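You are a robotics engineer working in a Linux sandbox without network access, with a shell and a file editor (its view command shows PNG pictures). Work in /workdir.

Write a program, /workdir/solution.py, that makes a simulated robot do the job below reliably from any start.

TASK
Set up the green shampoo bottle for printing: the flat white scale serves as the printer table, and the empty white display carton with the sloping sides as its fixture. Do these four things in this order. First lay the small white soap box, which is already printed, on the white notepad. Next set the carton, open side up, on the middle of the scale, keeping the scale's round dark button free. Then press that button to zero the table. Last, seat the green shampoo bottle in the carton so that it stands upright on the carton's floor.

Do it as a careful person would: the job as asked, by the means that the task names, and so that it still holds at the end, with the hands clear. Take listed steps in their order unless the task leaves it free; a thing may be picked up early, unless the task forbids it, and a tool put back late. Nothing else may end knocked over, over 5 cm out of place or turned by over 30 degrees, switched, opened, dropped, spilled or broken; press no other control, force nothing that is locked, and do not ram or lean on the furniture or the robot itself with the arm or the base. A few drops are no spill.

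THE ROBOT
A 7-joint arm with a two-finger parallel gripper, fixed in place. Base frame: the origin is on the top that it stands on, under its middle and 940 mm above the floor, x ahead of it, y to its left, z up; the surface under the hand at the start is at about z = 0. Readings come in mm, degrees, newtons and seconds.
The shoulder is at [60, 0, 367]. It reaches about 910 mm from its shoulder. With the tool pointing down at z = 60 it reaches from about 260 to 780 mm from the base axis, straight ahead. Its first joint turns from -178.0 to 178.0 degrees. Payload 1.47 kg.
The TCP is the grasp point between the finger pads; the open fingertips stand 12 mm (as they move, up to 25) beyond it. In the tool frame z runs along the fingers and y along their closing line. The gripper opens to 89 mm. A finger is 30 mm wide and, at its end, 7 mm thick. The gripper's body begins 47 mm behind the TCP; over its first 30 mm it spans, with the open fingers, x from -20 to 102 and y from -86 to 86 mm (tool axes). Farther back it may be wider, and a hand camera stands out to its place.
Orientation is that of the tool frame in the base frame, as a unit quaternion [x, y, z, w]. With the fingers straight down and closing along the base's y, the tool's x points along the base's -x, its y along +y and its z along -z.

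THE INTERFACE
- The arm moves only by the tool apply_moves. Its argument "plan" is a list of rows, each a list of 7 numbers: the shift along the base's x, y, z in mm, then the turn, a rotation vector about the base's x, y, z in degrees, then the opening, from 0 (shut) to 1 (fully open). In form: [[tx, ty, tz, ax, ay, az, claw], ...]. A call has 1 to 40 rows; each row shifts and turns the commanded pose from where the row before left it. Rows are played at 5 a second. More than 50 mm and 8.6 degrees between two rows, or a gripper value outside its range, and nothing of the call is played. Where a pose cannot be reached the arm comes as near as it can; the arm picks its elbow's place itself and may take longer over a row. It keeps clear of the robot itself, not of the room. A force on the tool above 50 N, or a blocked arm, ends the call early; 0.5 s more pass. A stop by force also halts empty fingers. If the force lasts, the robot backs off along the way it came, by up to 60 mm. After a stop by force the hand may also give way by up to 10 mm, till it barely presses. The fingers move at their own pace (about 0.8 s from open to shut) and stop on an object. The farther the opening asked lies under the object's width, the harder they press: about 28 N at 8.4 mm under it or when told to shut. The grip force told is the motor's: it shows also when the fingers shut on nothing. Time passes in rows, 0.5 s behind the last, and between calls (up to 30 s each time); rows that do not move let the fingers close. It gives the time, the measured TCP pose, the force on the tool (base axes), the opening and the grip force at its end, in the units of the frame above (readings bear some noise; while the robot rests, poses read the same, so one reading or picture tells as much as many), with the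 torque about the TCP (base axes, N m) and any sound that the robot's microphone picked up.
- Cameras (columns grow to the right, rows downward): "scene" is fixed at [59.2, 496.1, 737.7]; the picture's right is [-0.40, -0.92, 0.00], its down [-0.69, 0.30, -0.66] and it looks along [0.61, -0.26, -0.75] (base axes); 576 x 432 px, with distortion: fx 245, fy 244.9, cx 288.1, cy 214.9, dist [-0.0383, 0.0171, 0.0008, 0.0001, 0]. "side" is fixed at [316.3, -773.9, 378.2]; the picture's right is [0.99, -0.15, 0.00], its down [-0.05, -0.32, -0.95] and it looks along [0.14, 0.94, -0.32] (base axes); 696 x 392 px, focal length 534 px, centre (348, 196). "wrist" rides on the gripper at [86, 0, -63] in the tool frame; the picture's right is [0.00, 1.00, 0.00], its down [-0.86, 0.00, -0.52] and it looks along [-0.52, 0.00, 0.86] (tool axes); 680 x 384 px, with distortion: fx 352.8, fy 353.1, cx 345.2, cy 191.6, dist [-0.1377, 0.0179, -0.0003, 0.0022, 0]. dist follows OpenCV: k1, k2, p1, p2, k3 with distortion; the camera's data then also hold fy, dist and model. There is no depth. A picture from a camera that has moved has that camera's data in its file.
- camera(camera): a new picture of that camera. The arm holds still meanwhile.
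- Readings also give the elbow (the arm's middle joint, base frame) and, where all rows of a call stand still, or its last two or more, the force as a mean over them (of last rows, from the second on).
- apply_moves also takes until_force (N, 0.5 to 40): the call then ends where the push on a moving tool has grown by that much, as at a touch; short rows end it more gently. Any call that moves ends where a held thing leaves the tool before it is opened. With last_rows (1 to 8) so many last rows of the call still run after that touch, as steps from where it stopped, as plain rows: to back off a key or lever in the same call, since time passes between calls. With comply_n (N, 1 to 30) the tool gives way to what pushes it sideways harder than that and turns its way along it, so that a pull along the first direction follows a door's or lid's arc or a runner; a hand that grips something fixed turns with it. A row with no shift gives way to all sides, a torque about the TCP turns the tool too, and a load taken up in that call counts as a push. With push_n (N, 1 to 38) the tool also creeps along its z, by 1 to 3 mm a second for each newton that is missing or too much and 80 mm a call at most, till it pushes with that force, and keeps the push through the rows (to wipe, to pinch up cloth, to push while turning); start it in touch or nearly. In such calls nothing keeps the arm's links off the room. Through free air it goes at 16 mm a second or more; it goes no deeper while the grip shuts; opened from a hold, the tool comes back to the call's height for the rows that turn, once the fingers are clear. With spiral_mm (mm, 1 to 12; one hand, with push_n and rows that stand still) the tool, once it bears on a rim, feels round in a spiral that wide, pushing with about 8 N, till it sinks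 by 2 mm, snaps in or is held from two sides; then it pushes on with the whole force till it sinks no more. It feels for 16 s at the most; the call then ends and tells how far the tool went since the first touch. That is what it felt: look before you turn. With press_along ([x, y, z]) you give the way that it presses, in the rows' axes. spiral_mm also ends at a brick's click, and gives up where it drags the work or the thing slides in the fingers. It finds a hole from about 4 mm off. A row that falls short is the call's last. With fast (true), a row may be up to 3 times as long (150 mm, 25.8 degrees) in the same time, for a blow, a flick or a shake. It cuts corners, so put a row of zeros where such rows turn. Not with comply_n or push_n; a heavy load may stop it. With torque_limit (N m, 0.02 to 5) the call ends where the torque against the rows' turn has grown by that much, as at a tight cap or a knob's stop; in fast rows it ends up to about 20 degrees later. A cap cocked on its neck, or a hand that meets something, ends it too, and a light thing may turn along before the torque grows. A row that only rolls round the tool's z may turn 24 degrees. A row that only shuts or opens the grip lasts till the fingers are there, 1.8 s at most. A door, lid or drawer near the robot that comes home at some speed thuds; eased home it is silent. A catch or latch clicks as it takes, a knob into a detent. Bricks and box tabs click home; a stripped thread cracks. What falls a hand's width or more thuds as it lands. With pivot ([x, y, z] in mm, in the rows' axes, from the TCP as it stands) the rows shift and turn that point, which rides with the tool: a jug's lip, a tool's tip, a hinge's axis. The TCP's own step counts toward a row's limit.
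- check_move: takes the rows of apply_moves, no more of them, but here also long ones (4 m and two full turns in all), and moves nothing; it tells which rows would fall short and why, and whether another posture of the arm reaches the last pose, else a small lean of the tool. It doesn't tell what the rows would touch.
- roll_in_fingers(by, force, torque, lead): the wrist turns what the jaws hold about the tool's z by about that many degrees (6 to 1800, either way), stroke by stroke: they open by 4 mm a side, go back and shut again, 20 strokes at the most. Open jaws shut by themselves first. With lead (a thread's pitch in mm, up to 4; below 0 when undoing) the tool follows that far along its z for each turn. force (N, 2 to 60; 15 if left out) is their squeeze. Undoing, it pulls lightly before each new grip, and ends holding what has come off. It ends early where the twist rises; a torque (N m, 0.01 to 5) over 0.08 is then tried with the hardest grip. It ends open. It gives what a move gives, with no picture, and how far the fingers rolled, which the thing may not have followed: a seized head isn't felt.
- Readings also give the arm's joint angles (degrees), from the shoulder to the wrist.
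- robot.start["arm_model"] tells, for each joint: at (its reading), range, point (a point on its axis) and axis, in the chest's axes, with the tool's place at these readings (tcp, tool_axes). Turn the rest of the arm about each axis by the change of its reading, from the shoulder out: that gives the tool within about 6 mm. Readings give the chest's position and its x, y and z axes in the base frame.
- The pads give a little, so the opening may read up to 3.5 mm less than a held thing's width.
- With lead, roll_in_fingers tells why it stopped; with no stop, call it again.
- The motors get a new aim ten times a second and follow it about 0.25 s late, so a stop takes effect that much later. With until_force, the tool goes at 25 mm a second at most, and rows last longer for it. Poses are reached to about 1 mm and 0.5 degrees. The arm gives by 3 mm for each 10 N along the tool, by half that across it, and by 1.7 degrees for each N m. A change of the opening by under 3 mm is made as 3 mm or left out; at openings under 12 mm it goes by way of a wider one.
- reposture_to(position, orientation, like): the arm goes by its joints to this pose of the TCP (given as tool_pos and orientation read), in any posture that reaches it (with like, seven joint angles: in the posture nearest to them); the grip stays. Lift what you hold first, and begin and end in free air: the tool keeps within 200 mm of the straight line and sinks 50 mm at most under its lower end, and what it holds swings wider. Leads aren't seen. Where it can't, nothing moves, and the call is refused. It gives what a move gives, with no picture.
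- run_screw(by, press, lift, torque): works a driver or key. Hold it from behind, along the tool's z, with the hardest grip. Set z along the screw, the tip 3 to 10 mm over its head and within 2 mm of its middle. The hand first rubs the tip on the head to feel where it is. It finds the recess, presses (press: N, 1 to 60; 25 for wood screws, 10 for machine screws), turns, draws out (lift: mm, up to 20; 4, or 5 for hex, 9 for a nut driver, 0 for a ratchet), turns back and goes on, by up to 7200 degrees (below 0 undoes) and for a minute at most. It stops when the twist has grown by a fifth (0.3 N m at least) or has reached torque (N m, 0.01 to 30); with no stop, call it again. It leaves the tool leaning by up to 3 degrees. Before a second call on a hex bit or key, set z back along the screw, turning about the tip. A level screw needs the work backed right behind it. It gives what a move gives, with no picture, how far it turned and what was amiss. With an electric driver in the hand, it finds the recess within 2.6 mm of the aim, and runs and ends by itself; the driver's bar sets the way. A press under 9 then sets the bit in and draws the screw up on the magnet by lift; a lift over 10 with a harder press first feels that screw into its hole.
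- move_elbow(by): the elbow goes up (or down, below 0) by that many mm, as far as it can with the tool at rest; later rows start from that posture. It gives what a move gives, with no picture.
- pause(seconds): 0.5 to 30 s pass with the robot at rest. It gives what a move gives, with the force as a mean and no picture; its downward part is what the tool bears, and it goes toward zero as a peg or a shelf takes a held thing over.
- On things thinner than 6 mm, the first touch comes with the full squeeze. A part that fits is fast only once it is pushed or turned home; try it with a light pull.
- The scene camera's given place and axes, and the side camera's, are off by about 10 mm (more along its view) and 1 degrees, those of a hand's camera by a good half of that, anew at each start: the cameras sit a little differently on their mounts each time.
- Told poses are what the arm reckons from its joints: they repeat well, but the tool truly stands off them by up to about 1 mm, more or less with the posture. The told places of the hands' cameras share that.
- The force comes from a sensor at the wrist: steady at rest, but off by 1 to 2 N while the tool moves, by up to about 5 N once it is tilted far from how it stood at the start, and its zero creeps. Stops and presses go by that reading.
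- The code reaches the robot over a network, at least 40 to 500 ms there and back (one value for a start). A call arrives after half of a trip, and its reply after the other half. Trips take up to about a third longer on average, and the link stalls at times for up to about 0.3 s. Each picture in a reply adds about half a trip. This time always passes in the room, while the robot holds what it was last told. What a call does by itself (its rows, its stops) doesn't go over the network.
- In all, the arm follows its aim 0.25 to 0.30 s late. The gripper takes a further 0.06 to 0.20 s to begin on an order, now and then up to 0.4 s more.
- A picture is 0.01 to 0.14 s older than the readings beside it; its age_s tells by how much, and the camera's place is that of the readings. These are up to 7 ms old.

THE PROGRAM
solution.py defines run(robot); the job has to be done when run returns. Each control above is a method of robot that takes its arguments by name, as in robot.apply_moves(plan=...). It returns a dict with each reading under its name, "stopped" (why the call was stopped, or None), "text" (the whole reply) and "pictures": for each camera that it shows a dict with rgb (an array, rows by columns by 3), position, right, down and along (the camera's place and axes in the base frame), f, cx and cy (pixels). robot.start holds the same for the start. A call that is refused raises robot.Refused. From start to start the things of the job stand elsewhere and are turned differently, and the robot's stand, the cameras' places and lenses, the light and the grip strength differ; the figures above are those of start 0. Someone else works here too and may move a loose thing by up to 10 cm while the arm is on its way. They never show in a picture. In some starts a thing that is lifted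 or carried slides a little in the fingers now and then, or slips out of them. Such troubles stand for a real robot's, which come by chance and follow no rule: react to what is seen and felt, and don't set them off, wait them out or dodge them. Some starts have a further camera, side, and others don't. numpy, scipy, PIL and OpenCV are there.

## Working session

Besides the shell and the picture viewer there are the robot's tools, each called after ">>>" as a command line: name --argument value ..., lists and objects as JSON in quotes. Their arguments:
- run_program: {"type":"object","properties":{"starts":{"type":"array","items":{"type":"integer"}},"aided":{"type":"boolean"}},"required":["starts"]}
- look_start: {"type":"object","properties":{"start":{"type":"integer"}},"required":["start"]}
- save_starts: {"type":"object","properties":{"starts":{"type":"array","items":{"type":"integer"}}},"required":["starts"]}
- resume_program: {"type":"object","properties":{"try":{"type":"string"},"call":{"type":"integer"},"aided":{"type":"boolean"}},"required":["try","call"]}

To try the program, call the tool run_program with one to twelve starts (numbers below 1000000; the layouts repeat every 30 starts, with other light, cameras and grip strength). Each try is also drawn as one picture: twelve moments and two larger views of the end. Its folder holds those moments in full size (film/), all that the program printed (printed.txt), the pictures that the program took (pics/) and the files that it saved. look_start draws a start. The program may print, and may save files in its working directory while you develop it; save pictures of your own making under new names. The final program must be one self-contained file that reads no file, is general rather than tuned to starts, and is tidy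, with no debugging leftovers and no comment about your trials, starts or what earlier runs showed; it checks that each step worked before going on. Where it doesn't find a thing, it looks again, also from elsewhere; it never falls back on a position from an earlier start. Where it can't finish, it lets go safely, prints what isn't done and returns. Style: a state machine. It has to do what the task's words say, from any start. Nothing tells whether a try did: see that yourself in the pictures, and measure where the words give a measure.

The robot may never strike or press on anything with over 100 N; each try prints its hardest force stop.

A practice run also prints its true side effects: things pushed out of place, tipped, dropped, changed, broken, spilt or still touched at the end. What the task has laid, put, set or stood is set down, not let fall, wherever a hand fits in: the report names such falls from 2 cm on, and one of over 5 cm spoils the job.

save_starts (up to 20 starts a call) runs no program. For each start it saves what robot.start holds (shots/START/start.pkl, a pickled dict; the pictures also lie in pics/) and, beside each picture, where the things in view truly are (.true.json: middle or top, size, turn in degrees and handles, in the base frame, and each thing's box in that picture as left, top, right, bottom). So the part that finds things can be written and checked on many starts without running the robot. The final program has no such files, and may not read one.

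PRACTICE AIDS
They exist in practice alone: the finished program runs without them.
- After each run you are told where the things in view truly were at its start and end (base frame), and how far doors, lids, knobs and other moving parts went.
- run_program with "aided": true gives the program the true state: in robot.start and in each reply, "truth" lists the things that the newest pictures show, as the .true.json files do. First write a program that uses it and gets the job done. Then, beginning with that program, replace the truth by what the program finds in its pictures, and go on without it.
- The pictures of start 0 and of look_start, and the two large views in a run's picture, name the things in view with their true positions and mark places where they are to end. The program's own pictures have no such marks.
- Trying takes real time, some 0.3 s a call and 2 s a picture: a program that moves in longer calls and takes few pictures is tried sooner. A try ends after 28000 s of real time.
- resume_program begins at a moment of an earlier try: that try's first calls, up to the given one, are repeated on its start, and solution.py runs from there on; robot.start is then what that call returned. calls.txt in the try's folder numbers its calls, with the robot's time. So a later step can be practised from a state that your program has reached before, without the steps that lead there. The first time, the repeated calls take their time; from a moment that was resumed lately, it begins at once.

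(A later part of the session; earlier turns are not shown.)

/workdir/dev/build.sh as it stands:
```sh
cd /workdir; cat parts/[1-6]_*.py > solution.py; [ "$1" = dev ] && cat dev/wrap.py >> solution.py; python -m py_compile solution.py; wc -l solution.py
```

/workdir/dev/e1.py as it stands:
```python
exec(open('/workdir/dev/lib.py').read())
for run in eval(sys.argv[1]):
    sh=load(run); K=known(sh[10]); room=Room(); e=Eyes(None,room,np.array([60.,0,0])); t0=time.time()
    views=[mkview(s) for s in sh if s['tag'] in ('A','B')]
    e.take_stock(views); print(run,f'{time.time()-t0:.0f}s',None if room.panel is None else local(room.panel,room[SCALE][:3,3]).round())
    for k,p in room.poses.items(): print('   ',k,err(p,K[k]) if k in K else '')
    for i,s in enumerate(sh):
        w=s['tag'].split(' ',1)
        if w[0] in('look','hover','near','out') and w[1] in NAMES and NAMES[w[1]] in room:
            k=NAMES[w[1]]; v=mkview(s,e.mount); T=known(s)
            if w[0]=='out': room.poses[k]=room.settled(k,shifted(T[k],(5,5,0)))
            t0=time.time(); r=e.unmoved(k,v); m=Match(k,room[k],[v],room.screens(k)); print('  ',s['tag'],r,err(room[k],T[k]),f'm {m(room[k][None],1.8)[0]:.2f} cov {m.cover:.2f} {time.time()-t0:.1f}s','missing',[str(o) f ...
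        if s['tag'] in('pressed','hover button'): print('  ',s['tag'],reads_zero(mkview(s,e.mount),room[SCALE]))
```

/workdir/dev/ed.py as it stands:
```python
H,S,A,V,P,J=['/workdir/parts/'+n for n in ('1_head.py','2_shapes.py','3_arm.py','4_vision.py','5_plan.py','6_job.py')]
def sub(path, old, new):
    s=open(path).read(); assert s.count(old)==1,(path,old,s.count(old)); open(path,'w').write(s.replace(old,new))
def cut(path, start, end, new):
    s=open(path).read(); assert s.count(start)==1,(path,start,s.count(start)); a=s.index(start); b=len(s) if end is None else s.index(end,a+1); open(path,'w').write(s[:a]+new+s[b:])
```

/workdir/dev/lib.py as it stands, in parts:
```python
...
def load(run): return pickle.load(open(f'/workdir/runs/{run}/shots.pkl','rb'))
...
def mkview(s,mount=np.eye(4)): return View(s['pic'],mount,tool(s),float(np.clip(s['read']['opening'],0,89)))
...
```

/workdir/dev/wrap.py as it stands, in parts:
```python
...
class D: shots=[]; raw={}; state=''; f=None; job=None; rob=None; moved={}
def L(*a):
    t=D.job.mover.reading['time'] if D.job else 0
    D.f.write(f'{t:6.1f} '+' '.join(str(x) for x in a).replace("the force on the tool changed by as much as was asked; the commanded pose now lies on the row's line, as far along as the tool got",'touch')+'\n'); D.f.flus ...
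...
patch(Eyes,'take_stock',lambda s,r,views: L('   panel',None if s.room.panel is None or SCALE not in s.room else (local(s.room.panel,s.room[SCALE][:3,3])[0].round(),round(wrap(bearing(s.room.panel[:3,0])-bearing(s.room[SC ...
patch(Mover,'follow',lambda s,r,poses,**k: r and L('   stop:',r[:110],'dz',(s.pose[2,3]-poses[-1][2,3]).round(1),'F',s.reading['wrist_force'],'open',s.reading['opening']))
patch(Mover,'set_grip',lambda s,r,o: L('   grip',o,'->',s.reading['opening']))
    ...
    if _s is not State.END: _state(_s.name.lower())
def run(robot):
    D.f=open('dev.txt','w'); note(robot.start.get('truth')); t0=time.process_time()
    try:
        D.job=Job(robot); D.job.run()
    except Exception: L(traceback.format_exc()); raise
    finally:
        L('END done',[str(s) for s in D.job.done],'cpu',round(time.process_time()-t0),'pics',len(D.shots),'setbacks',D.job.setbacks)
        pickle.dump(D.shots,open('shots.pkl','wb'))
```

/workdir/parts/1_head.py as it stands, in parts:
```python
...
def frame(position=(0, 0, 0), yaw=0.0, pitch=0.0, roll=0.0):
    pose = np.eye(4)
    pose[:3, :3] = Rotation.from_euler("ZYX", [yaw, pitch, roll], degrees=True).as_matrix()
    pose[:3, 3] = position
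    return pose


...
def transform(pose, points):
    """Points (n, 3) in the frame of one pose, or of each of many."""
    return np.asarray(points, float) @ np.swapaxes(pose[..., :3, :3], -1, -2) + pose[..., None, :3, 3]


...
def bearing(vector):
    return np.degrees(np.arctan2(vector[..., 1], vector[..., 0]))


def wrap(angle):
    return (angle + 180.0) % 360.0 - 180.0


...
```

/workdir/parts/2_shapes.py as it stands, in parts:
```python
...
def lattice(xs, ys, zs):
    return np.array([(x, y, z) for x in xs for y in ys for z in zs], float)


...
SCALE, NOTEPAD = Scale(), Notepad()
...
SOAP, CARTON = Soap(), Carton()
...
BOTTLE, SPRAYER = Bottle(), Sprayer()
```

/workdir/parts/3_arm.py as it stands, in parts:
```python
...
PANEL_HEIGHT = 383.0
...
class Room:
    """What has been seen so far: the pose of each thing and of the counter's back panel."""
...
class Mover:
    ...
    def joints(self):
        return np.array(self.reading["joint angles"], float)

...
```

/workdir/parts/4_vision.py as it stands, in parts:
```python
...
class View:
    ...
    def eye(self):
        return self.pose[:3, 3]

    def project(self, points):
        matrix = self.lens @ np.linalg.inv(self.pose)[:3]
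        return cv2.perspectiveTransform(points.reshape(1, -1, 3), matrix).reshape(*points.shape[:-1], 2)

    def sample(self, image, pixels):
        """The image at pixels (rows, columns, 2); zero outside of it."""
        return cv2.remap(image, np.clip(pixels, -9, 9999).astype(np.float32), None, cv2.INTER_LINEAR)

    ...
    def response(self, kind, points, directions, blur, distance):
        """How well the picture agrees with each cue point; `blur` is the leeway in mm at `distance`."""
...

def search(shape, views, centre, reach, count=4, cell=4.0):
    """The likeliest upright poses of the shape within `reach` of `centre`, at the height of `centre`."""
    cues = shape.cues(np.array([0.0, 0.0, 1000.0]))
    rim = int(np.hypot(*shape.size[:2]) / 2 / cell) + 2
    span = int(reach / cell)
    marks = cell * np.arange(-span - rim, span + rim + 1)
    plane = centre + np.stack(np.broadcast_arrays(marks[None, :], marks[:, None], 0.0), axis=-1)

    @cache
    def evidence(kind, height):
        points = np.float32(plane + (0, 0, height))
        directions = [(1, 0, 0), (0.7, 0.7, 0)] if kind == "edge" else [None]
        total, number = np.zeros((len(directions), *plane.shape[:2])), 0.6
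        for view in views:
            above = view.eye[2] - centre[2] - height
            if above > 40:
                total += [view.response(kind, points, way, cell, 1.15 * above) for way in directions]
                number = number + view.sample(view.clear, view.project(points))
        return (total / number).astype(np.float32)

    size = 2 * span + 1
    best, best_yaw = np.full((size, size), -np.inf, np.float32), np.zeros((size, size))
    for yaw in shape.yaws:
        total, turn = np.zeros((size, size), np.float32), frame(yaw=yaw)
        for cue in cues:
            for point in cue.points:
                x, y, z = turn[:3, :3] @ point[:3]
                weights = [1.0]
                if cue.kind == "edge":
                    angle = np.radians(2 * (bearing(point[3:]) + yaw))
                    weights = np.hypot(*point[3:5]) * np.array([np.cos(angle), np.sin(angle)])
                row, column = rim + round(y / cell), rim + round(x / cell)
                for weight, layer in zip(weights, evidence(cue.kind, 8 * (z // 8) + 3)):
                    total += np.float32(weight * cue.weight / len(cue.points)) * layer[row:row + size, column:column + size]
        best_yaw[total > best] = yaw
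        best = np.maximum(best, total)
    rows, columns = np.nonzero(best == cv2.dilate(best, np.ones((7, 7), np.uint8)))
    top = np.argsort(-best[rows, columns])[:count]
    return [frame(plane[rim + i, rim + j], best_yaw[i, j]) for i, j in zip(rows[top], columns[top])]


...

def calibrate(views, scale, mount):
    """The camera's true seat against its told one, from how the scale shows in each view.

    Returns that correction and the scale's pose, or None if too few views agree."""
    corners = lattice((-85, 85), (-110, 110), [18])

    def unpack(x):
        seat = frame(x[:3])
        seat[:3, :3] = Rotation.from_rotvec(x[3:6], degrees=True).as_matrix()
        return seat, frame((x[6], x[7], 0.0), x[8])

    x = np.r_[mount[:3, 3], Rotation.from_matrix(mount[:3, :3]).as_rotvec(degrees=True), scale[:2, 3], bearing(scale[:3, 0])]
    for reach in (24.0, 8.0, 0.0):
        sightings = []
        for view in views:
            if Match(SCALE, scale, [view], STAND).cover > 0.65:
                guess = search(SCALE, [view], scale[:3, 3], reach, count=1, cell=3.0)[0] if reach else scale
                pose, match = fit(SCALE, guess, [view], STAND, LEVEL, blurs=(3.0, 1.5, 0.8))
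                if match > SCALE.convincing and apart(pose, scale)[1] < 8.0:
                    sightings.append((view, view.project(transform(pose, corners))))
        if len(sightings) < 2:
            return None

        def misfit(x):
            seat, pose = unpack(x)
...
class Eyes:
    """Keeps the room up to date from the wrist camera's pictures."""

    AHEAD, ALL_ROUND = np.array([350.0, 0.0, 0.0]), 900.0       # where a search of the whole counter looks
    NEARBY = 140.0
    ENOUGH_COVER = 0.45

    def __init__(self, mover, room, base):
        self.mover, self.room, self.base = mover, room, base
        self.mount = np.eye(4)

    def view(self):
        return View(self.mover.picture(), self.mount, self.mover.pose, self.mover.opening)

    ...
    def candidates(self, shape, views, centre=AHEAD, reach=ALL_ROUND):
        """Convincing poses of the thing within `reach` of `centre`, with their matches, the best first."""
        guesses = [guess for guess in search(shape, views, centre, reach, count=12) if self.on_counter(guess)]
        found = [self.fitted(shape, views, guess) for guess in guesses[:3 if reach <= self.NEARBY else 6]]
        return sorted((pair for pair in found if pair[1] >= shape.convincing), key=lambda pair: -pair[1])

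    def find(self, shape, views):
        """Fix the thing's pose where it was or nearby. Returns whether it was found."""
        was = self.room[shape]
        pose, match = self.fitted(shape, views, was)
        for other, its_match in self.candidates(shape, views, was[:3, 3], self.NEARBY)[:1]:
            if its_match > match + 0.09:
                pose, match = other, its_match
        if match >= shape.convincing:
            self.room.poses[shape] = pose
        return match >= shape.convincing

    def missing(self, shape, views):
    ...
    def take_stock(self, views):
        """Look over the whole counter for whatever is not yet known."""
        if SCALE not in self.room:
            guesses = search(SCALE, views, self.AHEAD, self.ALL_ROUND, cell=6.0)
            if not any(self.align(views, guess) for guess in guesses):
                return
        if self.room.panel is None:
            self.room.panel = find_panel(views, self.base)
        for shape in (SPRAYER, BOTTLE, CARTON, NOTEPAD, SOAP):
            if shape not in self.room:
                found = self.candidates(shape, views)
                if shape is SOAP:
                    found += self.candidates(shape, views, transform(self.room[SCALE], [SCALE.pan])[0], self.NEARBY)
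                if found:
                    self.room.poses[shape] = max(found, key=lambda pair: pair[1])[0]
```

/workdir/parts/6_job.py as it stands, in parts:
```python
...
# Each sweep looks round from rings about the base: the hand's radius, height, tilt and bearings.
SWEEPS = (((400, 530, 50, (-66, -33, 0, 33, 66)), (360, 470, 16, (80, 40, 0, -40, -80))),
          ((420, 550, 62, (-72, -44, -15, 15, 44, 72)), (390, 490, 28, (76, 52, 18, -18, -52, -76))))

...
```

View /workdir/dev/m1.png

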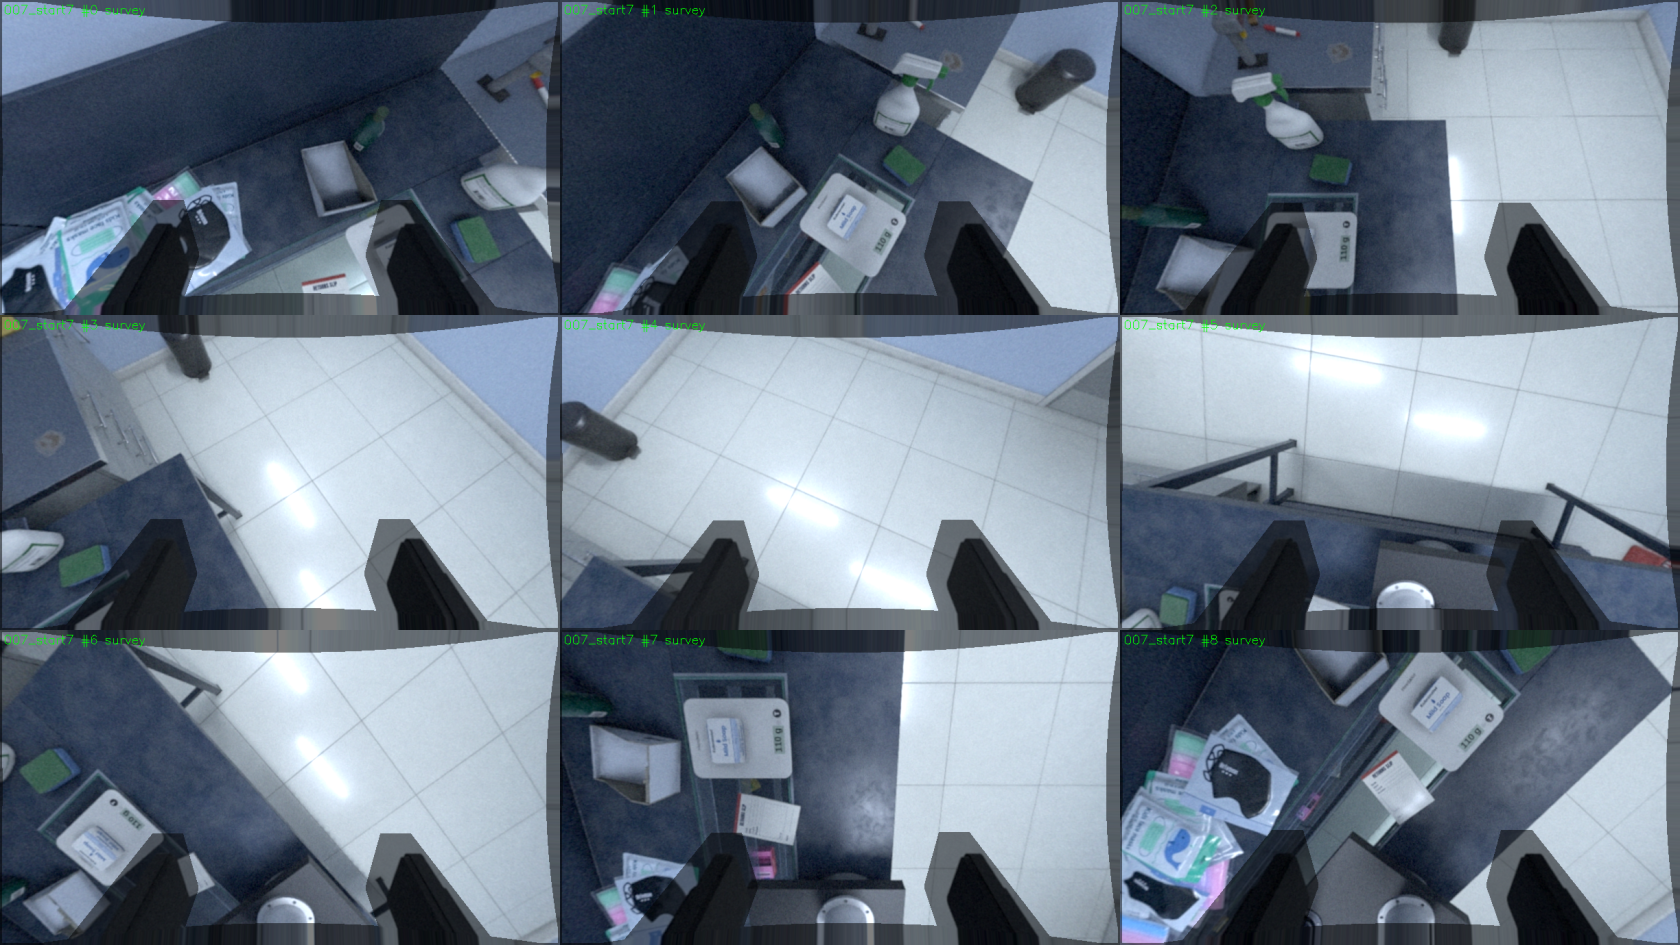

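```bash
cd /workdir; python - <<'E'
exec(open('/workdir/dev/ed.py').read())
cut(V,"def search(","def calibrate",'''def search(shape, views, centre, reach, count=4, cell=4.0):
    """The likeliest upright poses of the shape at the height of `centre`, within `reach` (x, y) of it."""
    rim = int(np.hypot(*shape.size[:2]) / 2 / cell) + 2
    xs, ys = (cell * np.arange(-(span // cell) - rim, span // cell + rim + 1) for span in reach)
    plane = centre + np.stack(np.broadcast_arrays(xs[None, :], ys[:, None], 0.0), axis=-1)
    rows, columns = len(ys) - 2 * rim, len(xs) - 2 * rim

    @cache
    def evidence(kind, height):
        points = np.float32(plane + (0, 0, height))
        directions = [(1, 0, 0), (0.7, 0.7, 0)] if kind == "edge" else [None]
        total, number = np.zeros((len(directions), *plane.shape[:2])), 0.6
        for view in views:
            above = view.eye[2] - centre[2] - height
            if above > 40:
                total += [view.response(kind, points, way, cell, 1.15 * above) for way in directions]
                number = number + view.sample(view.clear, view.project(points))
        return (total / number).astype(np.float32)

    cues = shape.cues(np.array([0.0, 0.0, 1000.0]))
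    best, best_yaw = np.full((rows, columns), -np.inf, np.float32), np.zeros((rows, columns))
    for yaw in shape.yaws:
        total, turn = np.zeros_like(best), frame(yaw=yaw)
        for cue in cues:
            for point in cue.points:
                x, y, z = turn[:3, :3] @ point[:3]
                weights = [1.0]
                if cue.kind == "edge":
                    angle = np.radians(2 * (bearing(point[3:]) + yaw))
                    weights = np.hypot(*point[3:5]) * np.array([np.cos(angle), np.sin(angle)])
                i, j = rim + round(y / cell), rim + round(x / cell)
                for weight, layer in zip(weights, evidence(cue.kind, 8 * (z // 8) + 3)):
                    cv2.scaleAdd(layer[i:i + rows, j:j + columns], weight * cue.weight / len(cue.points), total, total)
        best_yaw[total > best] = yaw
        best = np.maximum(best, total)
    peaks = np.argwhere(best == cv2.dilate(best, np.ones((7, 7), np.uint8)))
    peaks = peaks[np.argsort(-best[tuple(peaks.T)])[:count]]
    return [frame(plane[rim + i, rim + j], best_yaw[i, j]) for i, j in peaks]


def find_panel(views, base, spots):
    """The counter's back panel behind the spots, from its foot line and its top edge.

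    Returns a pose with x into the panel, or None."""
    along = np.linspace(-700, 700, 36)

    def best(headings, distances, blur):
        poses = np.array([frame(base, heading) @ frame((distance, 0, 0))
                          for heading, distance in product(headings, distances)])
        lines = []
        for depth, height in ((0, 0), (0, PANEL_HEIGHT), (20, PANEL_HEIGHT)):
            points = np.float32(transform(poses, lattice([depth], along, [height])))
            found = [view.response("edge", points, poses[:, None, :3, 1], blur, view.eye[2] - height + 100)
                     for view in views]
            lines.append(np.maximum(np.sum(found, axis=(0, 2)), 0.0))
        behind = transform(np.linalg.inv(poses), spots)[..., 0].max(axis=1) < -10
        rating = np.sqrt(lines[0] * (lines[1] + lines[2]) / 2) * behind
        return poses[np.argmax(rating)], rating.max()

    pose, _ = best(np.arange(-120, 121, 1.5), np.arange(300, 950, 8), 7.0)
    heading, distance = bearing(pose[:3, 0]), np.linalg.norm(pose[:3, 3] - base)
    pose, rating = best(heading + np.arange(-2, 2.1, 0.25), distance + np.arange(-14, 15, 2), 2.5)
    return pose if rating > 10.0 else None


''')
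sub(V,"scale[:3, 3], reach, count=1","scale[:3, 3], (reach, reach), count=1")
sub(V,'''    AHEAD, ALL_ROUND = np.array([350.0, 0.0, 0.0]), 900.0       # where a search of the whole counter looks
    NEARBY = 140.0
''','''    AHEAD, ALL_ROUND = np.array([500.0, 0.0, 0.0]), (680.0, 880.0)      # a search of the whole counter
    NEARBY = (140.0, 140.0)
''')
sub(V,"3 if reach <= self.NEARBY else 6","3 if reach == self.NEARBY else 6")
sub(V,'''            if its_match > match + 0.09:
                pose, match = other, its_match
        if match >= shape.convincing:
            self.room.poses[shape] = pose
        return match >= shape.convincing
''','''            if its_match > match + (0.25 if match >= shape.convincing else 0.08):
                pose, match = other, its_match
        found = match >= 0.8 * shape.convincing
        if found:
            self.room.poses[shape] = pose
        return found
''')
sub(V,'''        if self.room.panel is None:
            self.room.panel = find_panel(views, self.base)
''','')
sub(V,'''                    self.room.poses[shape] = max(found, key=lambda pair: pair[1])[0]
''','''                    self.room.poses[shape] = max(found, key=lambda pair: pair[1])[0]
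        if self.room.panel is None:
            spots = [self.room[shape][:3, 3] for shape in (SCALE, CARTON, BOTTLE) if shape in self.room]
            self.room.panel = find_panel(views, self.base, spots)
''')
sub(J,"(400, 530, 50, (-66, -33, 0, 33, 66)), (360, 470, 16,","(410, 540, 58, (-68, -34, 0, 34, 68)), (380, 480, 19,")
sub(J,"(420, 550, 62, (-72","(430, 560, 66, (-72")
sub(J,"(390, 490, 28,","(390, 490, 32,")
W='/workdir/dev/wrap.py'
sub(W,"def run(robot):\n","""def run(robot):
    _rp=robot.reposture_to
    def rp(**k):
        try: return _rp(**k)
        except robot.Refused as e: L('   refused reposture',str(e)[:150],D.job.mover.joints.round(),np.round(k['like'])); raise
    try: robot.reposture_to=rp
    except Exception: pass
""")
sub(W,"L('   stop:',r[:110],'dz'","L('   stop:','touch' if 'changed by as much' in r else r[:140],'dz'")
E
cat > dev/rep.py <<'E'
import sys,re,glob
for d in sorted(sum([glob.glob(f'/workdir/runs/{a}*') for a in sys.argv[1:]],[])):
    try: ls=open(d+'/dev.txt').read().splitlines()
    except FileNotFoundError: print(d,'no log'); continue
    print('==',d.split('/')[-1]); mins={}; st=''; worst=0
    for l in ls:
        w=l.split()
        if len(w)>1 and w[1].isupper() and w[1].isalpha(): st=w[1]
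        m=re.search(r'find (.*?) #(\d+) n(\d) (\w+) m ([-\d.]+) cov ([\d.]+).*?(?:err \[(.*?)\]\s*(-?\d*))?$',l)
        if m:
            e=max([abs(int(x)) for x in (m[7] or '0').split()][:2]); ok=m[4]=='True'
            if ok and m[3]=='2': mins[m[1]]=min(mins.get(m[1],9),float(m[5]))
            if ok and e<=6: worst=max(worst,e)
            if (ok and e>6) or (not ok and float(m[6])>.5): print(st[:5],l[:130])
        elif '[truth]' in l:
            t=l.split('tilt')[-1].strip()
            if st in('APPROACH','SURVEY','ZERO','REVIEW','GRASP') or t=='None' or int(t)>4: print(st[:5],l[:130])
        elif 'cands' in l:
            ms=re.findall(r'\], ([\d.]+)\)',l); e=re.search(r'err \[(.*?)\]',l)
            if not ms or (e and max(abs(int(x)) for x in e[1].split()[:2])>12) or (len(ms)>1 and float(ms[0])-float(ms[1])<.08) or st!='SURVEY': print(l[:170])
        elif 'panel' in l:
            if 'None' in l or abs(float(re.findall(r'-?[\d.]+(?=\))',l)[0])+416)>4: print(l)
        elif 'stop:' in l:
            dz=float(re.search(r'dz (\S+)',l)[1])
            if 'touch' not in l or st not in('SET_DOWN','ZERO') or (st=='SET_DOWN' and not 18<dz<36) or (st=='ZERO' and not 5<dz<9): print(st[:5],l[:190])
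        elif '!!' in l or 'END' in l or 'refused' in l or 'Traceback' in l or 'align False' in l or not re.match(r'\s*[\d.]+ ',l): print(l[:230])
    print('   min2',{k[:4]:v for k,v in mins.items()},'worst',worst)
E
python dev/rep.py 007; sed -i 's/^    for i,s in enumerate(sh):/    for i,s in enumerate(sh[:0]):/' dev/e1.py; python dev/e1.py "['006_start1']"; bash dev/build.sh dev
```

```text
== 007_start6
CARRY  149.5    stop: stopped in row 7: the force on the tool changed by as much as was asked; the commanded pose now lies on the ro dz 28.4 F [-0.2, 0.3, -1.0] open 61.1
CARRY  220.1    stop: stopped in row 4: the force on the tool changed by as much as was asked; the commanded pose now lies on the ro dz 33.3 F [-0.2, 0.0, 0.7] open 2.9
ZERO  250.5    stop: stopped in row 12: the force on the tool changed by as much as was asked; the commanded pose now lies on the r dz 7.0 F [-0.2, 0.0, 2.5] open 0.0
CARRY  310.4    stop: stopped in row 8: the force on the tool changed by as much as was asked; the commanded pose now lies on the ro dz 23.8 F [-0.2, 0.1, -2.4] open 23.7
CHECK  317.7    find shampoo bottle #39 n1 False m 0.33 cov 1.00 at [309  39  21] err [0 0 0] 
 351.3 END done ['shampoo bottle', 'carton', 'scale', 'soap box'] cpu 174 pics 45 setbacks 0
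   min2 {'scal': 0.64, 'note': 0.63, 'soap': 0.48, 'cart': 0.52, 'sham': 0.58} worst 4
== 007_start7
  34.8    panel None
CARRY  169.6    find notepad #30 n1 True m 0.73 cov 0.51 at [290 326   0] err [ 31 135   0] 180
 169.6 !! SETBACK Setback the notepad has been moved
RECOV  180.4    stop: stopped in row 9: the force on the tool changed by as much as was asked; the commanded pose now lies on the ro dz 24.6 F [0.5, 1.0, 0.3] open 61.3
CARRY  228.7    stop: stopped in row 9: the force on the tool changed by as much as was asked; the commanded pose now lies on the ro dz 24.5 F [0.4, 0.9, 1.4] open 61.3
CARRY  295.0    stop: stopped in row 9: the force on the tool changed by as much as was asked; the commanded pose now lies on the ro dz 23.7 F [0.1, 0.5, 0.8] open 2.7
ZERO  321.0    stop: stopped in row 14: the force on the tool changed by as much as was asked; the commanded pose now lies on the r dz 6.8 F [-0.1, 0.9, 2.2] open 0.0
CARRY  369.0    stop: stopped in row 9: the force on the tool changed by as much as was asked; the commanded pose now lies on the ro dz 22.9 F [0.5, 1.2, -1.8] open 23.5
 401.4 END done ['shampoo bottle', 'carton', 'scale', 'soap box'] cpu 200 pics 64 setbacks 1
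   min2 {'scal': 0.54, 'note': 0.73, 'soap': 0.5, 'cart': 0.44, 'sham': 0.54} worst 4
006_start1 37s [-415. -408.    0.]
    scale d [ 1.1 -0.1  0. ] yaw   0.2 tilt 0.0
    spray bottle d [4.8 0.7 0. ] yaw   3.3 tilt 0.0
    shampoo bottle d [ 1.5 -0.1  0. ] yaw  22.0 tilt 0.0
    carton d [3.7 0.8 0. ] yaw   0.1 tilt 0.0
    notepad d [ 1.2 -0.3  0. ] yaw   0.0 tilt 0.0
    soap box d [ 0.3 -0.1 -0. ] yaw  -0.4 tilt 0.0
1640 solution.py
```

```bash
cd /workdir; sed -i "s/w\[1\].isupper() and w\[1\].isalpha()/re.fullmatch('[A-Z_]+',w[1])/" dev/rep.py
```

```text
(no output)
```

>>> run_program --starts '[2,4,8,9,11,12]' --aided true

```text
start 2: the simulator could not run this start; take another

start 4: the program ran to its end; ended at 490 s after 122 calls; force stops 0; side effects: none; picture: runs/008_start4/film.png
truly, at the start (base frame, mm): soap box middle [529.0, -178.0, 35.0], turned -45.0 degrees; returns pad middle [257.0, 98.0, 3.0], turned 45.0 degrees; display carton middle [684.0, 71.0, 48.0], turned 93.0 degrees; kitchen scale pan top [529.0, -178.0, 18.0], turned -45.0 degrees; kitchen scale tare button middle [494.0, -291.0, 19.0], slid to -0.0 (shut 0.0, open 2.0); shampoo bottle middle [820.0, -223.0, 91.0], turned -91.0 degrees; display carton top [684.0, 71.0, 3.0], turned 93.0 degrees; kitchen scale middle [516.0, -191.0, 9.0], turned -45.0 degrees; sponge middle [629.0, -354.0, 16.0]; spray bottle trigger middle [736.0, -391.0, 225.0], turned to -0.0 degrees (shut 0.0, open 20.0)
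truly, at the end (base frame, mm): soap box middle [258.0, 99.0, 23.0], turned -45.0 degrees; returns pad middle [257.0, 98.0, 3.0], turned 45.0 degrees; display carton middle [530.0, -175.0, 65.0], turned 45.0 degrees; kitchen scale pan top [529.0, -178.0, 18.0], turned -45.0 degrees; shampoo bottle middle [529.0, -177.0, 112.0], turned -150.0 degrees; display carton top [530.0, -175.0, 21.0], turned 45.0 degrees; kitchen scale middle [516.0, -191.0, 9.0], turned -45.0 degrees; kids mask pack middle [435.0, 254.0, 6.0], turned 121.0 degrees; black cloth mask pack middle [394.0, 264.0, 27.0], turned 54.0 degrees; pink and green mask pack middle [428.0, 294.0, 22.0], turned 151.0 degrees; sponge middle [629.0, -354.0, 16.0]; spray bottle trigger middle [736.0, -391.0, 225.0], turned to -0.0 degrees (shut 0.0, open 20.0); spray bottle middle [757.0, -361.0, 135.0], turned 55.0 degrees
truly, parts that move: kitchen scale tare button slides from 0 (shut) to 2 (open) mm: -0 at the start, -0 to 1.5 on the way, -0 at the end; spray bottle trigger turns from 0 (shut) to 20 (open) degrees: -0 at the start, -0 to -0 on the way, -0 at the end; barcode scanner trigger turns from 0 (shut) to 12 (open) degrees: -0 at the start, -0 to -0 on the way, -0 at the end
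Done.

start 8: the program ran to its end; ended at 557 s after 159 calls; force stops 0; side effects: none; picture: runs/008_start8/film.png
truly, at the start (base frame, mm): soap box middle [550.0, 98.0, 35.0], turned 0.0 degrees; returns pad middle [313.0, -153.0, 3.0], turned -134.0 degrees; display carton middle [600.0, 289.0, 48.0], turned 81.0 degrees; kitchen scale pan top [550.0, 98.0, 18.0], turned 0.0 degrees; kitchen scale tare button middle [605.0, -6.0, 19.0], slid to -0.0 (shut 0.0, open 2.0); shampoo bottle middle [644.0, 425.0, 91.0], turned -26.0 degrees
truly, at the end (base frame, mm): soap box middle [313.0, -153.0, 23.0], turned -44.0 degrees; returns pad middle [313.0, -153.0, 3.0], turned -134.0 degrees; display carton middle [549.0, 96.0, 65.0], turned 90.0 degrees; kitchen scale pan top [550.0, 98.0, 18.0], turned 0.0 degrees; kitchen scale tare button middle [605.0, -6.0, 19.0], slid to -0.0 (shut 0.0, open 2.0); shampoo bottle middle [550.0, 94.0, 112.0], turned 4.0 degrees; display carton top [549.0, 96.0, 21.0], turned 90.0 degrees; kitchen scale middle [550.0, 80.0, 9.0], turned 0.0 degrees; kids mask pack middle [178.0, 337.0, 6.0], turned 166.0 degrees; black cloth mask pack middle [142.0, 316.0, 27.0], turned 99.0 degrees; pink and green mask pack middle [145.0, 360.0, 22.0], turned -164.0 degrees; sponge middle [745.0, 45.0, 16.0]; spray bottle trigger middle [846.0, 94.0, 225.0], turned to -0.0 degrees (shut 0.0, open 20.0); spray bottle middle [840.0, 130.0, 135.0], turned 100.0 degrees
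truly, parts that move: kitchen scale tare button slides from 0 (shut) to 2 (open) mm: -0 at the start, -0 to 1.4 on the way, -0 at the end; spray bottle trigger turns from 0 (shut) to 20 (open) degrees: -0 at the start, -0 to -0 on the way, -0 at the end
APPROACH: the soap box has been moved
CHECK: the carton does not sit well on the scale
Done.

start 9: the simulator could not run this start; take another

start 11: the program ran to its end; ended at 437 s after 125 calls; force stops 0; side effects: none; picture: runs/008_start11/film.png
truly, at the start (base frame, mm): soap box middle [500.0, 148.0, 35.0], turned 0.0 degrees; returns pad middle [299.0, -85.0, 3.0], turned -61.0 degrees; display carton middle [398.0, 409.0, 48.0], turned 71.0 degrees; kitchen scale pan top [500.0, 148.0, 18.0], turned 0.0 degrees; kitchen scale tare button middle [555.0, 44.0, 19.0], slid to -0.0 (shut 0.0, open 2.0); shampoo bottle middle [736.0, 420.0, 91.0], turned -119.0 degrees; kitchen scale middle [500.0, 130.0, 9.0], turned 0.0 degrees; sponge middle [695.0, 95.0, 16.0]; spray bottle trigger middle [796.0, 144.0, 225.0], turned to -0.0 degrees (shut 0.0, open 20.0); spray bottle middle [790.0, 180.0, 135.0], turned 100.0 degrees
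truly, at the end (base frame, mm): soap box middle [299.0, -85.0, 23.0], turned 28.0 degrees; returns pad middle [300.0, -85.0, 3.0], turned -61.0 degrees; display carton middle [494.0, 149.0, 65.0], turned 90.0 degrees; kitchen scale pan top [500.0, 148.0, 18.0], turned 0.0 degrees; kitchen scale tare button middle [555.0, 44.0, 19.0], slid to -0.0 (shut 0.0, open 2.0); shampoo bottle middle [496.0, 149.0, 112.0], turned -179.0 degrees; display carton top [494.0, 149.0, 21.0], turned 90.0 degrees; kitchen scale middle [500.0, 130.0, 9.0], turned 0.0 degrees; spray bottle trigger middle [796.0, 144.0, 225.0], turned to -0.0 degrees (shut 0.0, open 20.0); sponge middle [695.0, 95.0, 16.0]; spray bottle middle [790.0, 180.0, 135.0], turned 100.0 degrees
truly, parts that move: kitchen scale tare button slides from 0 (shut) to 2 (open) mm: -0 at the start, -0 to 1.5 on the way, -0 at the end; spray bottle trigger turns from 0 (shut) to 20 (open) degrees: -0 at the start, -0 to -0 on the way, -0 at the end
Done.

start 12: the program ran to its end; ended at 436 s after 127 calls; force stops 0; side effects: none; picture: runs/008_start12/film.png
truly, at the start (base frame, mm): soap box middle [450.0, 198.0, 35.0], turned 0.0 degrees; returns pad middle [266.0, 217.0, 3.0], turned -101.0 degrees; display carton middle [288.0, 444.0, 48.0], turned -108.0 degrees; kitchen scale pan top [450.0, 198.0, 18.0], turned 0.0 degrees; kitchen scale tare button middle [505.0, 94.0, 19.0], slid to -0.0 (shut 0.0, open 2.0); shampoo bottle middle [554.0, 360.0, 91.0], turned 46.0 degrees; display carton top [288.0, 444.0, 3.0], turned -108.0 degrees; spray bottle trigger middle [746.0, 194.0, 225.0], turned to -0.0 degrees (shut 0.0, open 20.0); kitchen scale middle [450.0, 180.0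, 9.0], turned 0.0 degrees; sponge middle [645.0, 145.0, 16.0]; spray bottle middle [740.0, 230.0, 135.0], turned 100.0 degrees
truly, at the end (base frame, mm): soap box middle [265.0, 217.0, 23.0], turned -11.0 degrees; returns pad middle [266.0, 217.0, 3.0], turned -101.0 degrees; display carton middle [446.0, 199.0, 65.0], turned 91.0 degrees; kitchen scale pan top [450.0, 198.0, 18.0], turned 0.0 degrees; kitchen scale tare button middle [505.0, 94.0, 19.0], slid to -0.0 (shut 0.0, open 2.0); shampoo bottle middle [445.0, 199.0, 112.0], turned 76.0 degrees; display carton top [446.0, 199.0, 21.0], turned 91.0 degrees; kitchen scale middle [450.0, 180.0, 9.0], turned 0.0 degrees; black cloth mask pack middle [42.0, 416.0, 27.0], turned 99.0 degrees; kids mask pack middle [78.0, 437.0, 6.0], turned 166.0 degrees; pink and green mask pack middle [45.0, 460.0, 22.0], turned -164.0 degrees; sponge middle [648.0, 130.0, 16.0]
truly, parts that move: kitchen scale tare button slides from 0 (shut) to 2 (open) mm: -0 at the start, -0 to 1.5 on the way, -0 at the end; spray bottle trigger turns from 0 (shut) to 20 (open) degrees: -0 at the start, -0 to -0 on the way, -0 at the end
Done.
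```

```bash
cd /workdir; python dev/rep.py 008
```

```text
== 008_start11
   7.8    refused reposture it found no way there; nothing moved [-10. -67. -34. 144. -72.  54.  50.] [-68. -50.   0. 151.  -0.  21.   0.]
 435.8 END done ['carton', 'scale', 'soap box', 'shampoo bottle'] cpu 236 pics 45 setbacks 0
   min2 {'scal': 0.59, 'note': 0.84, 'soap': 0.59, 'cart': 0.56, 'sham': 0.63} worst 5
== 008_start12
  18.6    refused reposture it found no way there; nothing moved [-52. -51. -15. 150. -30.  24.  21.] [-68. -50.   0. 151.  -0.  21.   0.]
 435.0 END done ['carton', 'scale', 'soap box', 'shampoo bottle'] cpu 234 pics 45 setbacks 0
   min2 {'scal': 0.49, 'note': 0.76, 'soap': 0.6, 'cart': 0.49, 'sham': 0.62} worst 3
== 008_start2
  19.5    refused reposture it found no way there; nothing moved [-48. -52. -17. 149. -35.  26.  26.] [-68. -50.   0. 151.  -0.  21.   0.]
   min2 {} worst 0
== 008_start4
   7.2    refused reposture it found no way there; nothing moved [-43. -53. -20. 148. -42.  28.  30.] [-68. -50.   0. 151.  -0.  21.   0.]
 489.0 END done ['carton', 'scale', 'soap box', 'shampoo bottle'] cpu 225 pics 45 setbacks 0
   min2 {'scal': 0.53, 'note': 0.62, 'soap': 0.43, 'cart': 0.44, 'sham': 0.61} worst 3
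== 008_start8
   6.7    refused reposture it found no way there; nothing moved [-47. -52. -18. 149. -37.  26.  26.] [-68. -50.   0. 151.  -0.  21.   0.]
APPRO  149.5    [truth] soap box [550.0, 98.0, 35.0] 0.0 -> [530.0, 49.0, 35.0] 0.0 tilt 0
 149.5 !! SETBACK Setback the soap box has been moved
SET_D  314.6    stop: touch dz 12.0 F [-0.3, 0.0, 0.5] open 2.3
 330.1 !! SETBACK Setback the carton does not sit well on the scale
 556.5 END done ['carton', 'scale', 'soap box', 'shampoo bottle'] cpu 262 pics 60 setbacks 2
   min2 {'scal': 0.5, 'note': 0.77, 'soap': 0.55, 'cart': 0.52, 'sham': 0.66} worst 6
== 008_start9
  18.9    refused reposture it found no way there; nothing moved [-48. -52. -17. 149. -36.  26.  26.] [-68. -50.   0. 151.   0.  21.  -0.]
   min2 {} worst 0
```

```bash
cd /workdir; tail -4 runs/008_start2/dev.txt | cut -c1-200; tail -3 runs/008_start2/calls.txt; ls runs/008_start2 runs/008_start9; tail -4 runs/008_start9/dev.txt | cut -c1-200; tail -3 runs/008_start9/calls.txt; echo; ls runs/006_start2; tail -3 runs/006_start2/calls.txt; echo; sed -n '/APPROACH soap/,/RECOVER/p' runs/008_start8/dev.txt | head -8 | cut -c1-160;  sed -n '/GRASP carton/,/RECOVER/p' runs/008_start8/dev.txt | head -16| cut -c1-160; python - <<'E'
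exec(open('/workdir/dev/lib.py').read())
last=None
for i,s in enumerate(load('008_start12')):
    for t in s['truth']:
        if t['name']=='sponge' and t['centre']!=last: print(i,s['tag'],s['read']['time'],t['centre']); last=t['centre']
        elif t['name']=='sponge': print(i,end=' ')
E
```

```text
  33.1    reposture [  0. -34.   0. 129.   0.  66.  -0.]
  40.9    reposture [ 78. -34.   2. 129.   1.  66.  -1.]
  40.9    align True [-0.5 -0.9  4.3] [0.4  0.17 0.12] 
  40.9    cands spray bottle [([741, 179, 0], 0.7), ([1202, 224, 0], 0.56)] 
runs/008_start2:
dev.txt
pics
printed.txt
solution.py

runs/008_start9:
dev.txt
pics
printed.txt
solution.py
  38.5    reposture [ 78. -34.   1. 129.   1.  66.  -1.]
  38.5    align True [ 4.3  6.9 -4.8] [-0.08 -0.25  0.8 ] err [ 2 -1  0] 0
  38.5    cands spray bottle [([846, 132, 0], 0.78)] 
  38.5    cands shampoo bottle [([760, 254, 0], 0.84)] err [ 2 -1  0] 

calls.txt
film
film.png
log.txt
pics
printed.txt
shots.pkl
solution.py
16 27.6 s apply_moves
17 29.4 s reposture_to
18 29.6 s camera

 135.2 APPROACH soap box
 144.1    find soap box #16 n1 True m 0.60 cov 0.84 at [552  97  18] err [ 2 -1  0] 0
 149.5    [truth] soap box [550.0, 98.0, 35.0] 0.0 -> [530.0, 49.0, 35.0] 0.0 tilt 0
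 149.5    find soap box #17 n1 True m 0.58 cov 0.66 at [532  48  18] err [ 2 -1  0] 1
 149.5 !! SETBACK Setback the soap box has been moved
 149.5 RECOVER soap box
 184.9 APPROACH soap box
 194.8    find soap box #22 n1 True m 0.59 cov 0.84 at [531  49  18] err [1 0 0] -1
 300.7 GRASP carton
 303.1    grip 0.0 -> 2.9
 303.1 CARRY carton
 303.1    way [25, 34, 43, 43, 43, 43, 43, 43, 43, 43, 43] grasp [60. 62. 85.] tilt 0 J [ 28.  47.  10.  91. -10.  43.  52.]
 310.4    [truth] carton [600.0, 289.0, 48.0] 81.0 -> [538.0, 98.0, 66.0] 90.0 tilt 0
 310.4    find scale #33 n1 False m 0.21 cov 0.14 at [551  80   0] err [1 0 0] 0
 310.4 SET_DOWN carton
 314.6    stop: touch dz 12.0 F [-0.3, 0.0, 0.5] open 2.3
 316.8    grip 27.0 -> 26.8
 320.0 CHECK carton
 323.0    find carton #34 n1 True m 0.52 cov 0.93 at [541  97  18] err [ 3 -2  0] 0
 330.1    find carton #35 n2 True m 0.53 cov 1.00 at [541  97  18] err [ 3 -2  0] 0
 330.1    find scale #35 n2 True m 0.63 cov 1.00 at [551  80   0] err [1 0 0] 0
 330.1 !! SETBACK Setback the carton does not sit well on the scale
 330.1 RECOVER carton
 382.5 GRASP carton
10 survey  44.6 [645.0, 145.0, 16.0]
11 13 14 15 16 17 18 20 21 22 27 28 29 30 31 32 33 34 35 36 37 38 carry shampoo bottle 372.1 [648.0, 130.0, 16.0]
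39 42 43 44 tail: cannot open 'runs/008_start2/calls.txt' for reading: No such file or directory
tail: cannot open 'runs/008_start9/calls.txt' for reading: No such file or directory
```

```bash
cd /workdir; free -m; cat /sys/fs/cgroup/memory.max /sys/fs/cgroup/memory.peak /sys/fs/cgroup/memory.events 2>/dev/null; nproc; cat runs/008_start2/printed.txt runs/008_start9/printed.txt; dmesg 2>/dev/null | tail -3; cat > dev/e3.py <<'E'
exec(open('/workdir/dev/lib.py').read())
import resource,cProfile,pstats
sh=load('008_start4'); room=Room(); e=Eyes(None,room,np.array([60.,0,0]))
print('rss',resource.getrusage(0).ru_maxrss//1024)
views=[mkview(s) for s in sh[:10]]
pr=cProfile.Profile(); pr.enable(); e.take_stock(views); pr.disable()
print('rss',resource.getrusage(0).ru_maxrss//1024,[len(v.images) for v in views],sum(i.nbytes for v in views for i in v.images.values())>>20, cv2.getNumThreads())
print(sorted(views[2].images))
pstats.Stats(pr).sort_stats('cumtime').print_stats(16)
E
python dev/e3.py | cut -c1-330 | grep -v '^$'
```

```text
               total        used        free      shared  buff/cache   available
Mem:            3984         348        3392          13         463        3635
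Swap:              0           0           0
2
rss 128
rss 777 [24, 26, 26, 26, 24, 30, 29, 31, 28, 23] 466 2
[('blue', 1.0), ('blue', 1.9599999999999997), ('dark', 1.0), ('dark', 1.4), ('dark', 1.9599999999999997), ('deep green', 1.0), ('deep green', 1.4), ('deep green', 1.9599999999999997), ('deep green', 2.7439999999999993), ('edge', 1.0), ('edge', 1.4), ('edge', 1.9599999999999997), ('edge', 2.7439999999999993), ('edge', 3.841599999
         8473804 function calls (8473574 primitive calls) in 58.588 seconds
   Ordered by: cumulative time
   List reduced from 432 to 16 due to restriction <16>
   ncalls  tottime  percall  cumtime  percall filename:lineno(function)
       17    6.849    0.403   27.117    1.595 <string>:809(search)
       81    0.070    0.001   24.619    0.304 <string>:788(fit)
      321    0.705    0.002   21.922    0.068 <string>:757(__init__)
     9208    2.840    0.000   17.211    0.002 <string>:740(response)
       69    0.574    0.008   12.366    0.179 <string>:816(evidence)
   110130    5.232    0.000   10.601    0.000 <string>:115(hides)
  396/352    0.001    0.000    9.232    0.026 {built-in method builtins.any}
        2    0.000    0.000    9.231    4.615 <string>:1005(<genexpr>)
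        1    0.000    0.000    9.231    9.231 <string>:937(align)
        1    0.001    0.001    9.231    9.231 <string>:874(calibrate)
     4782    2.056    0.000    5.912    0.001 <string>:152(trace)
     3624    0.458    0.000    5.752    0.002 <string>:162(rectangle)
      745    0.272    0.000    5.739    0.008 <string>:776(__call__)
      208    1.775    0.009    5.720    0.028 <string>:723(_tint)
   321030    5.012    0.000    5.012    0.000 {scaleAdd}
    17128    0.135    0.000    4.562    0.000 <string>:704(sample)
```

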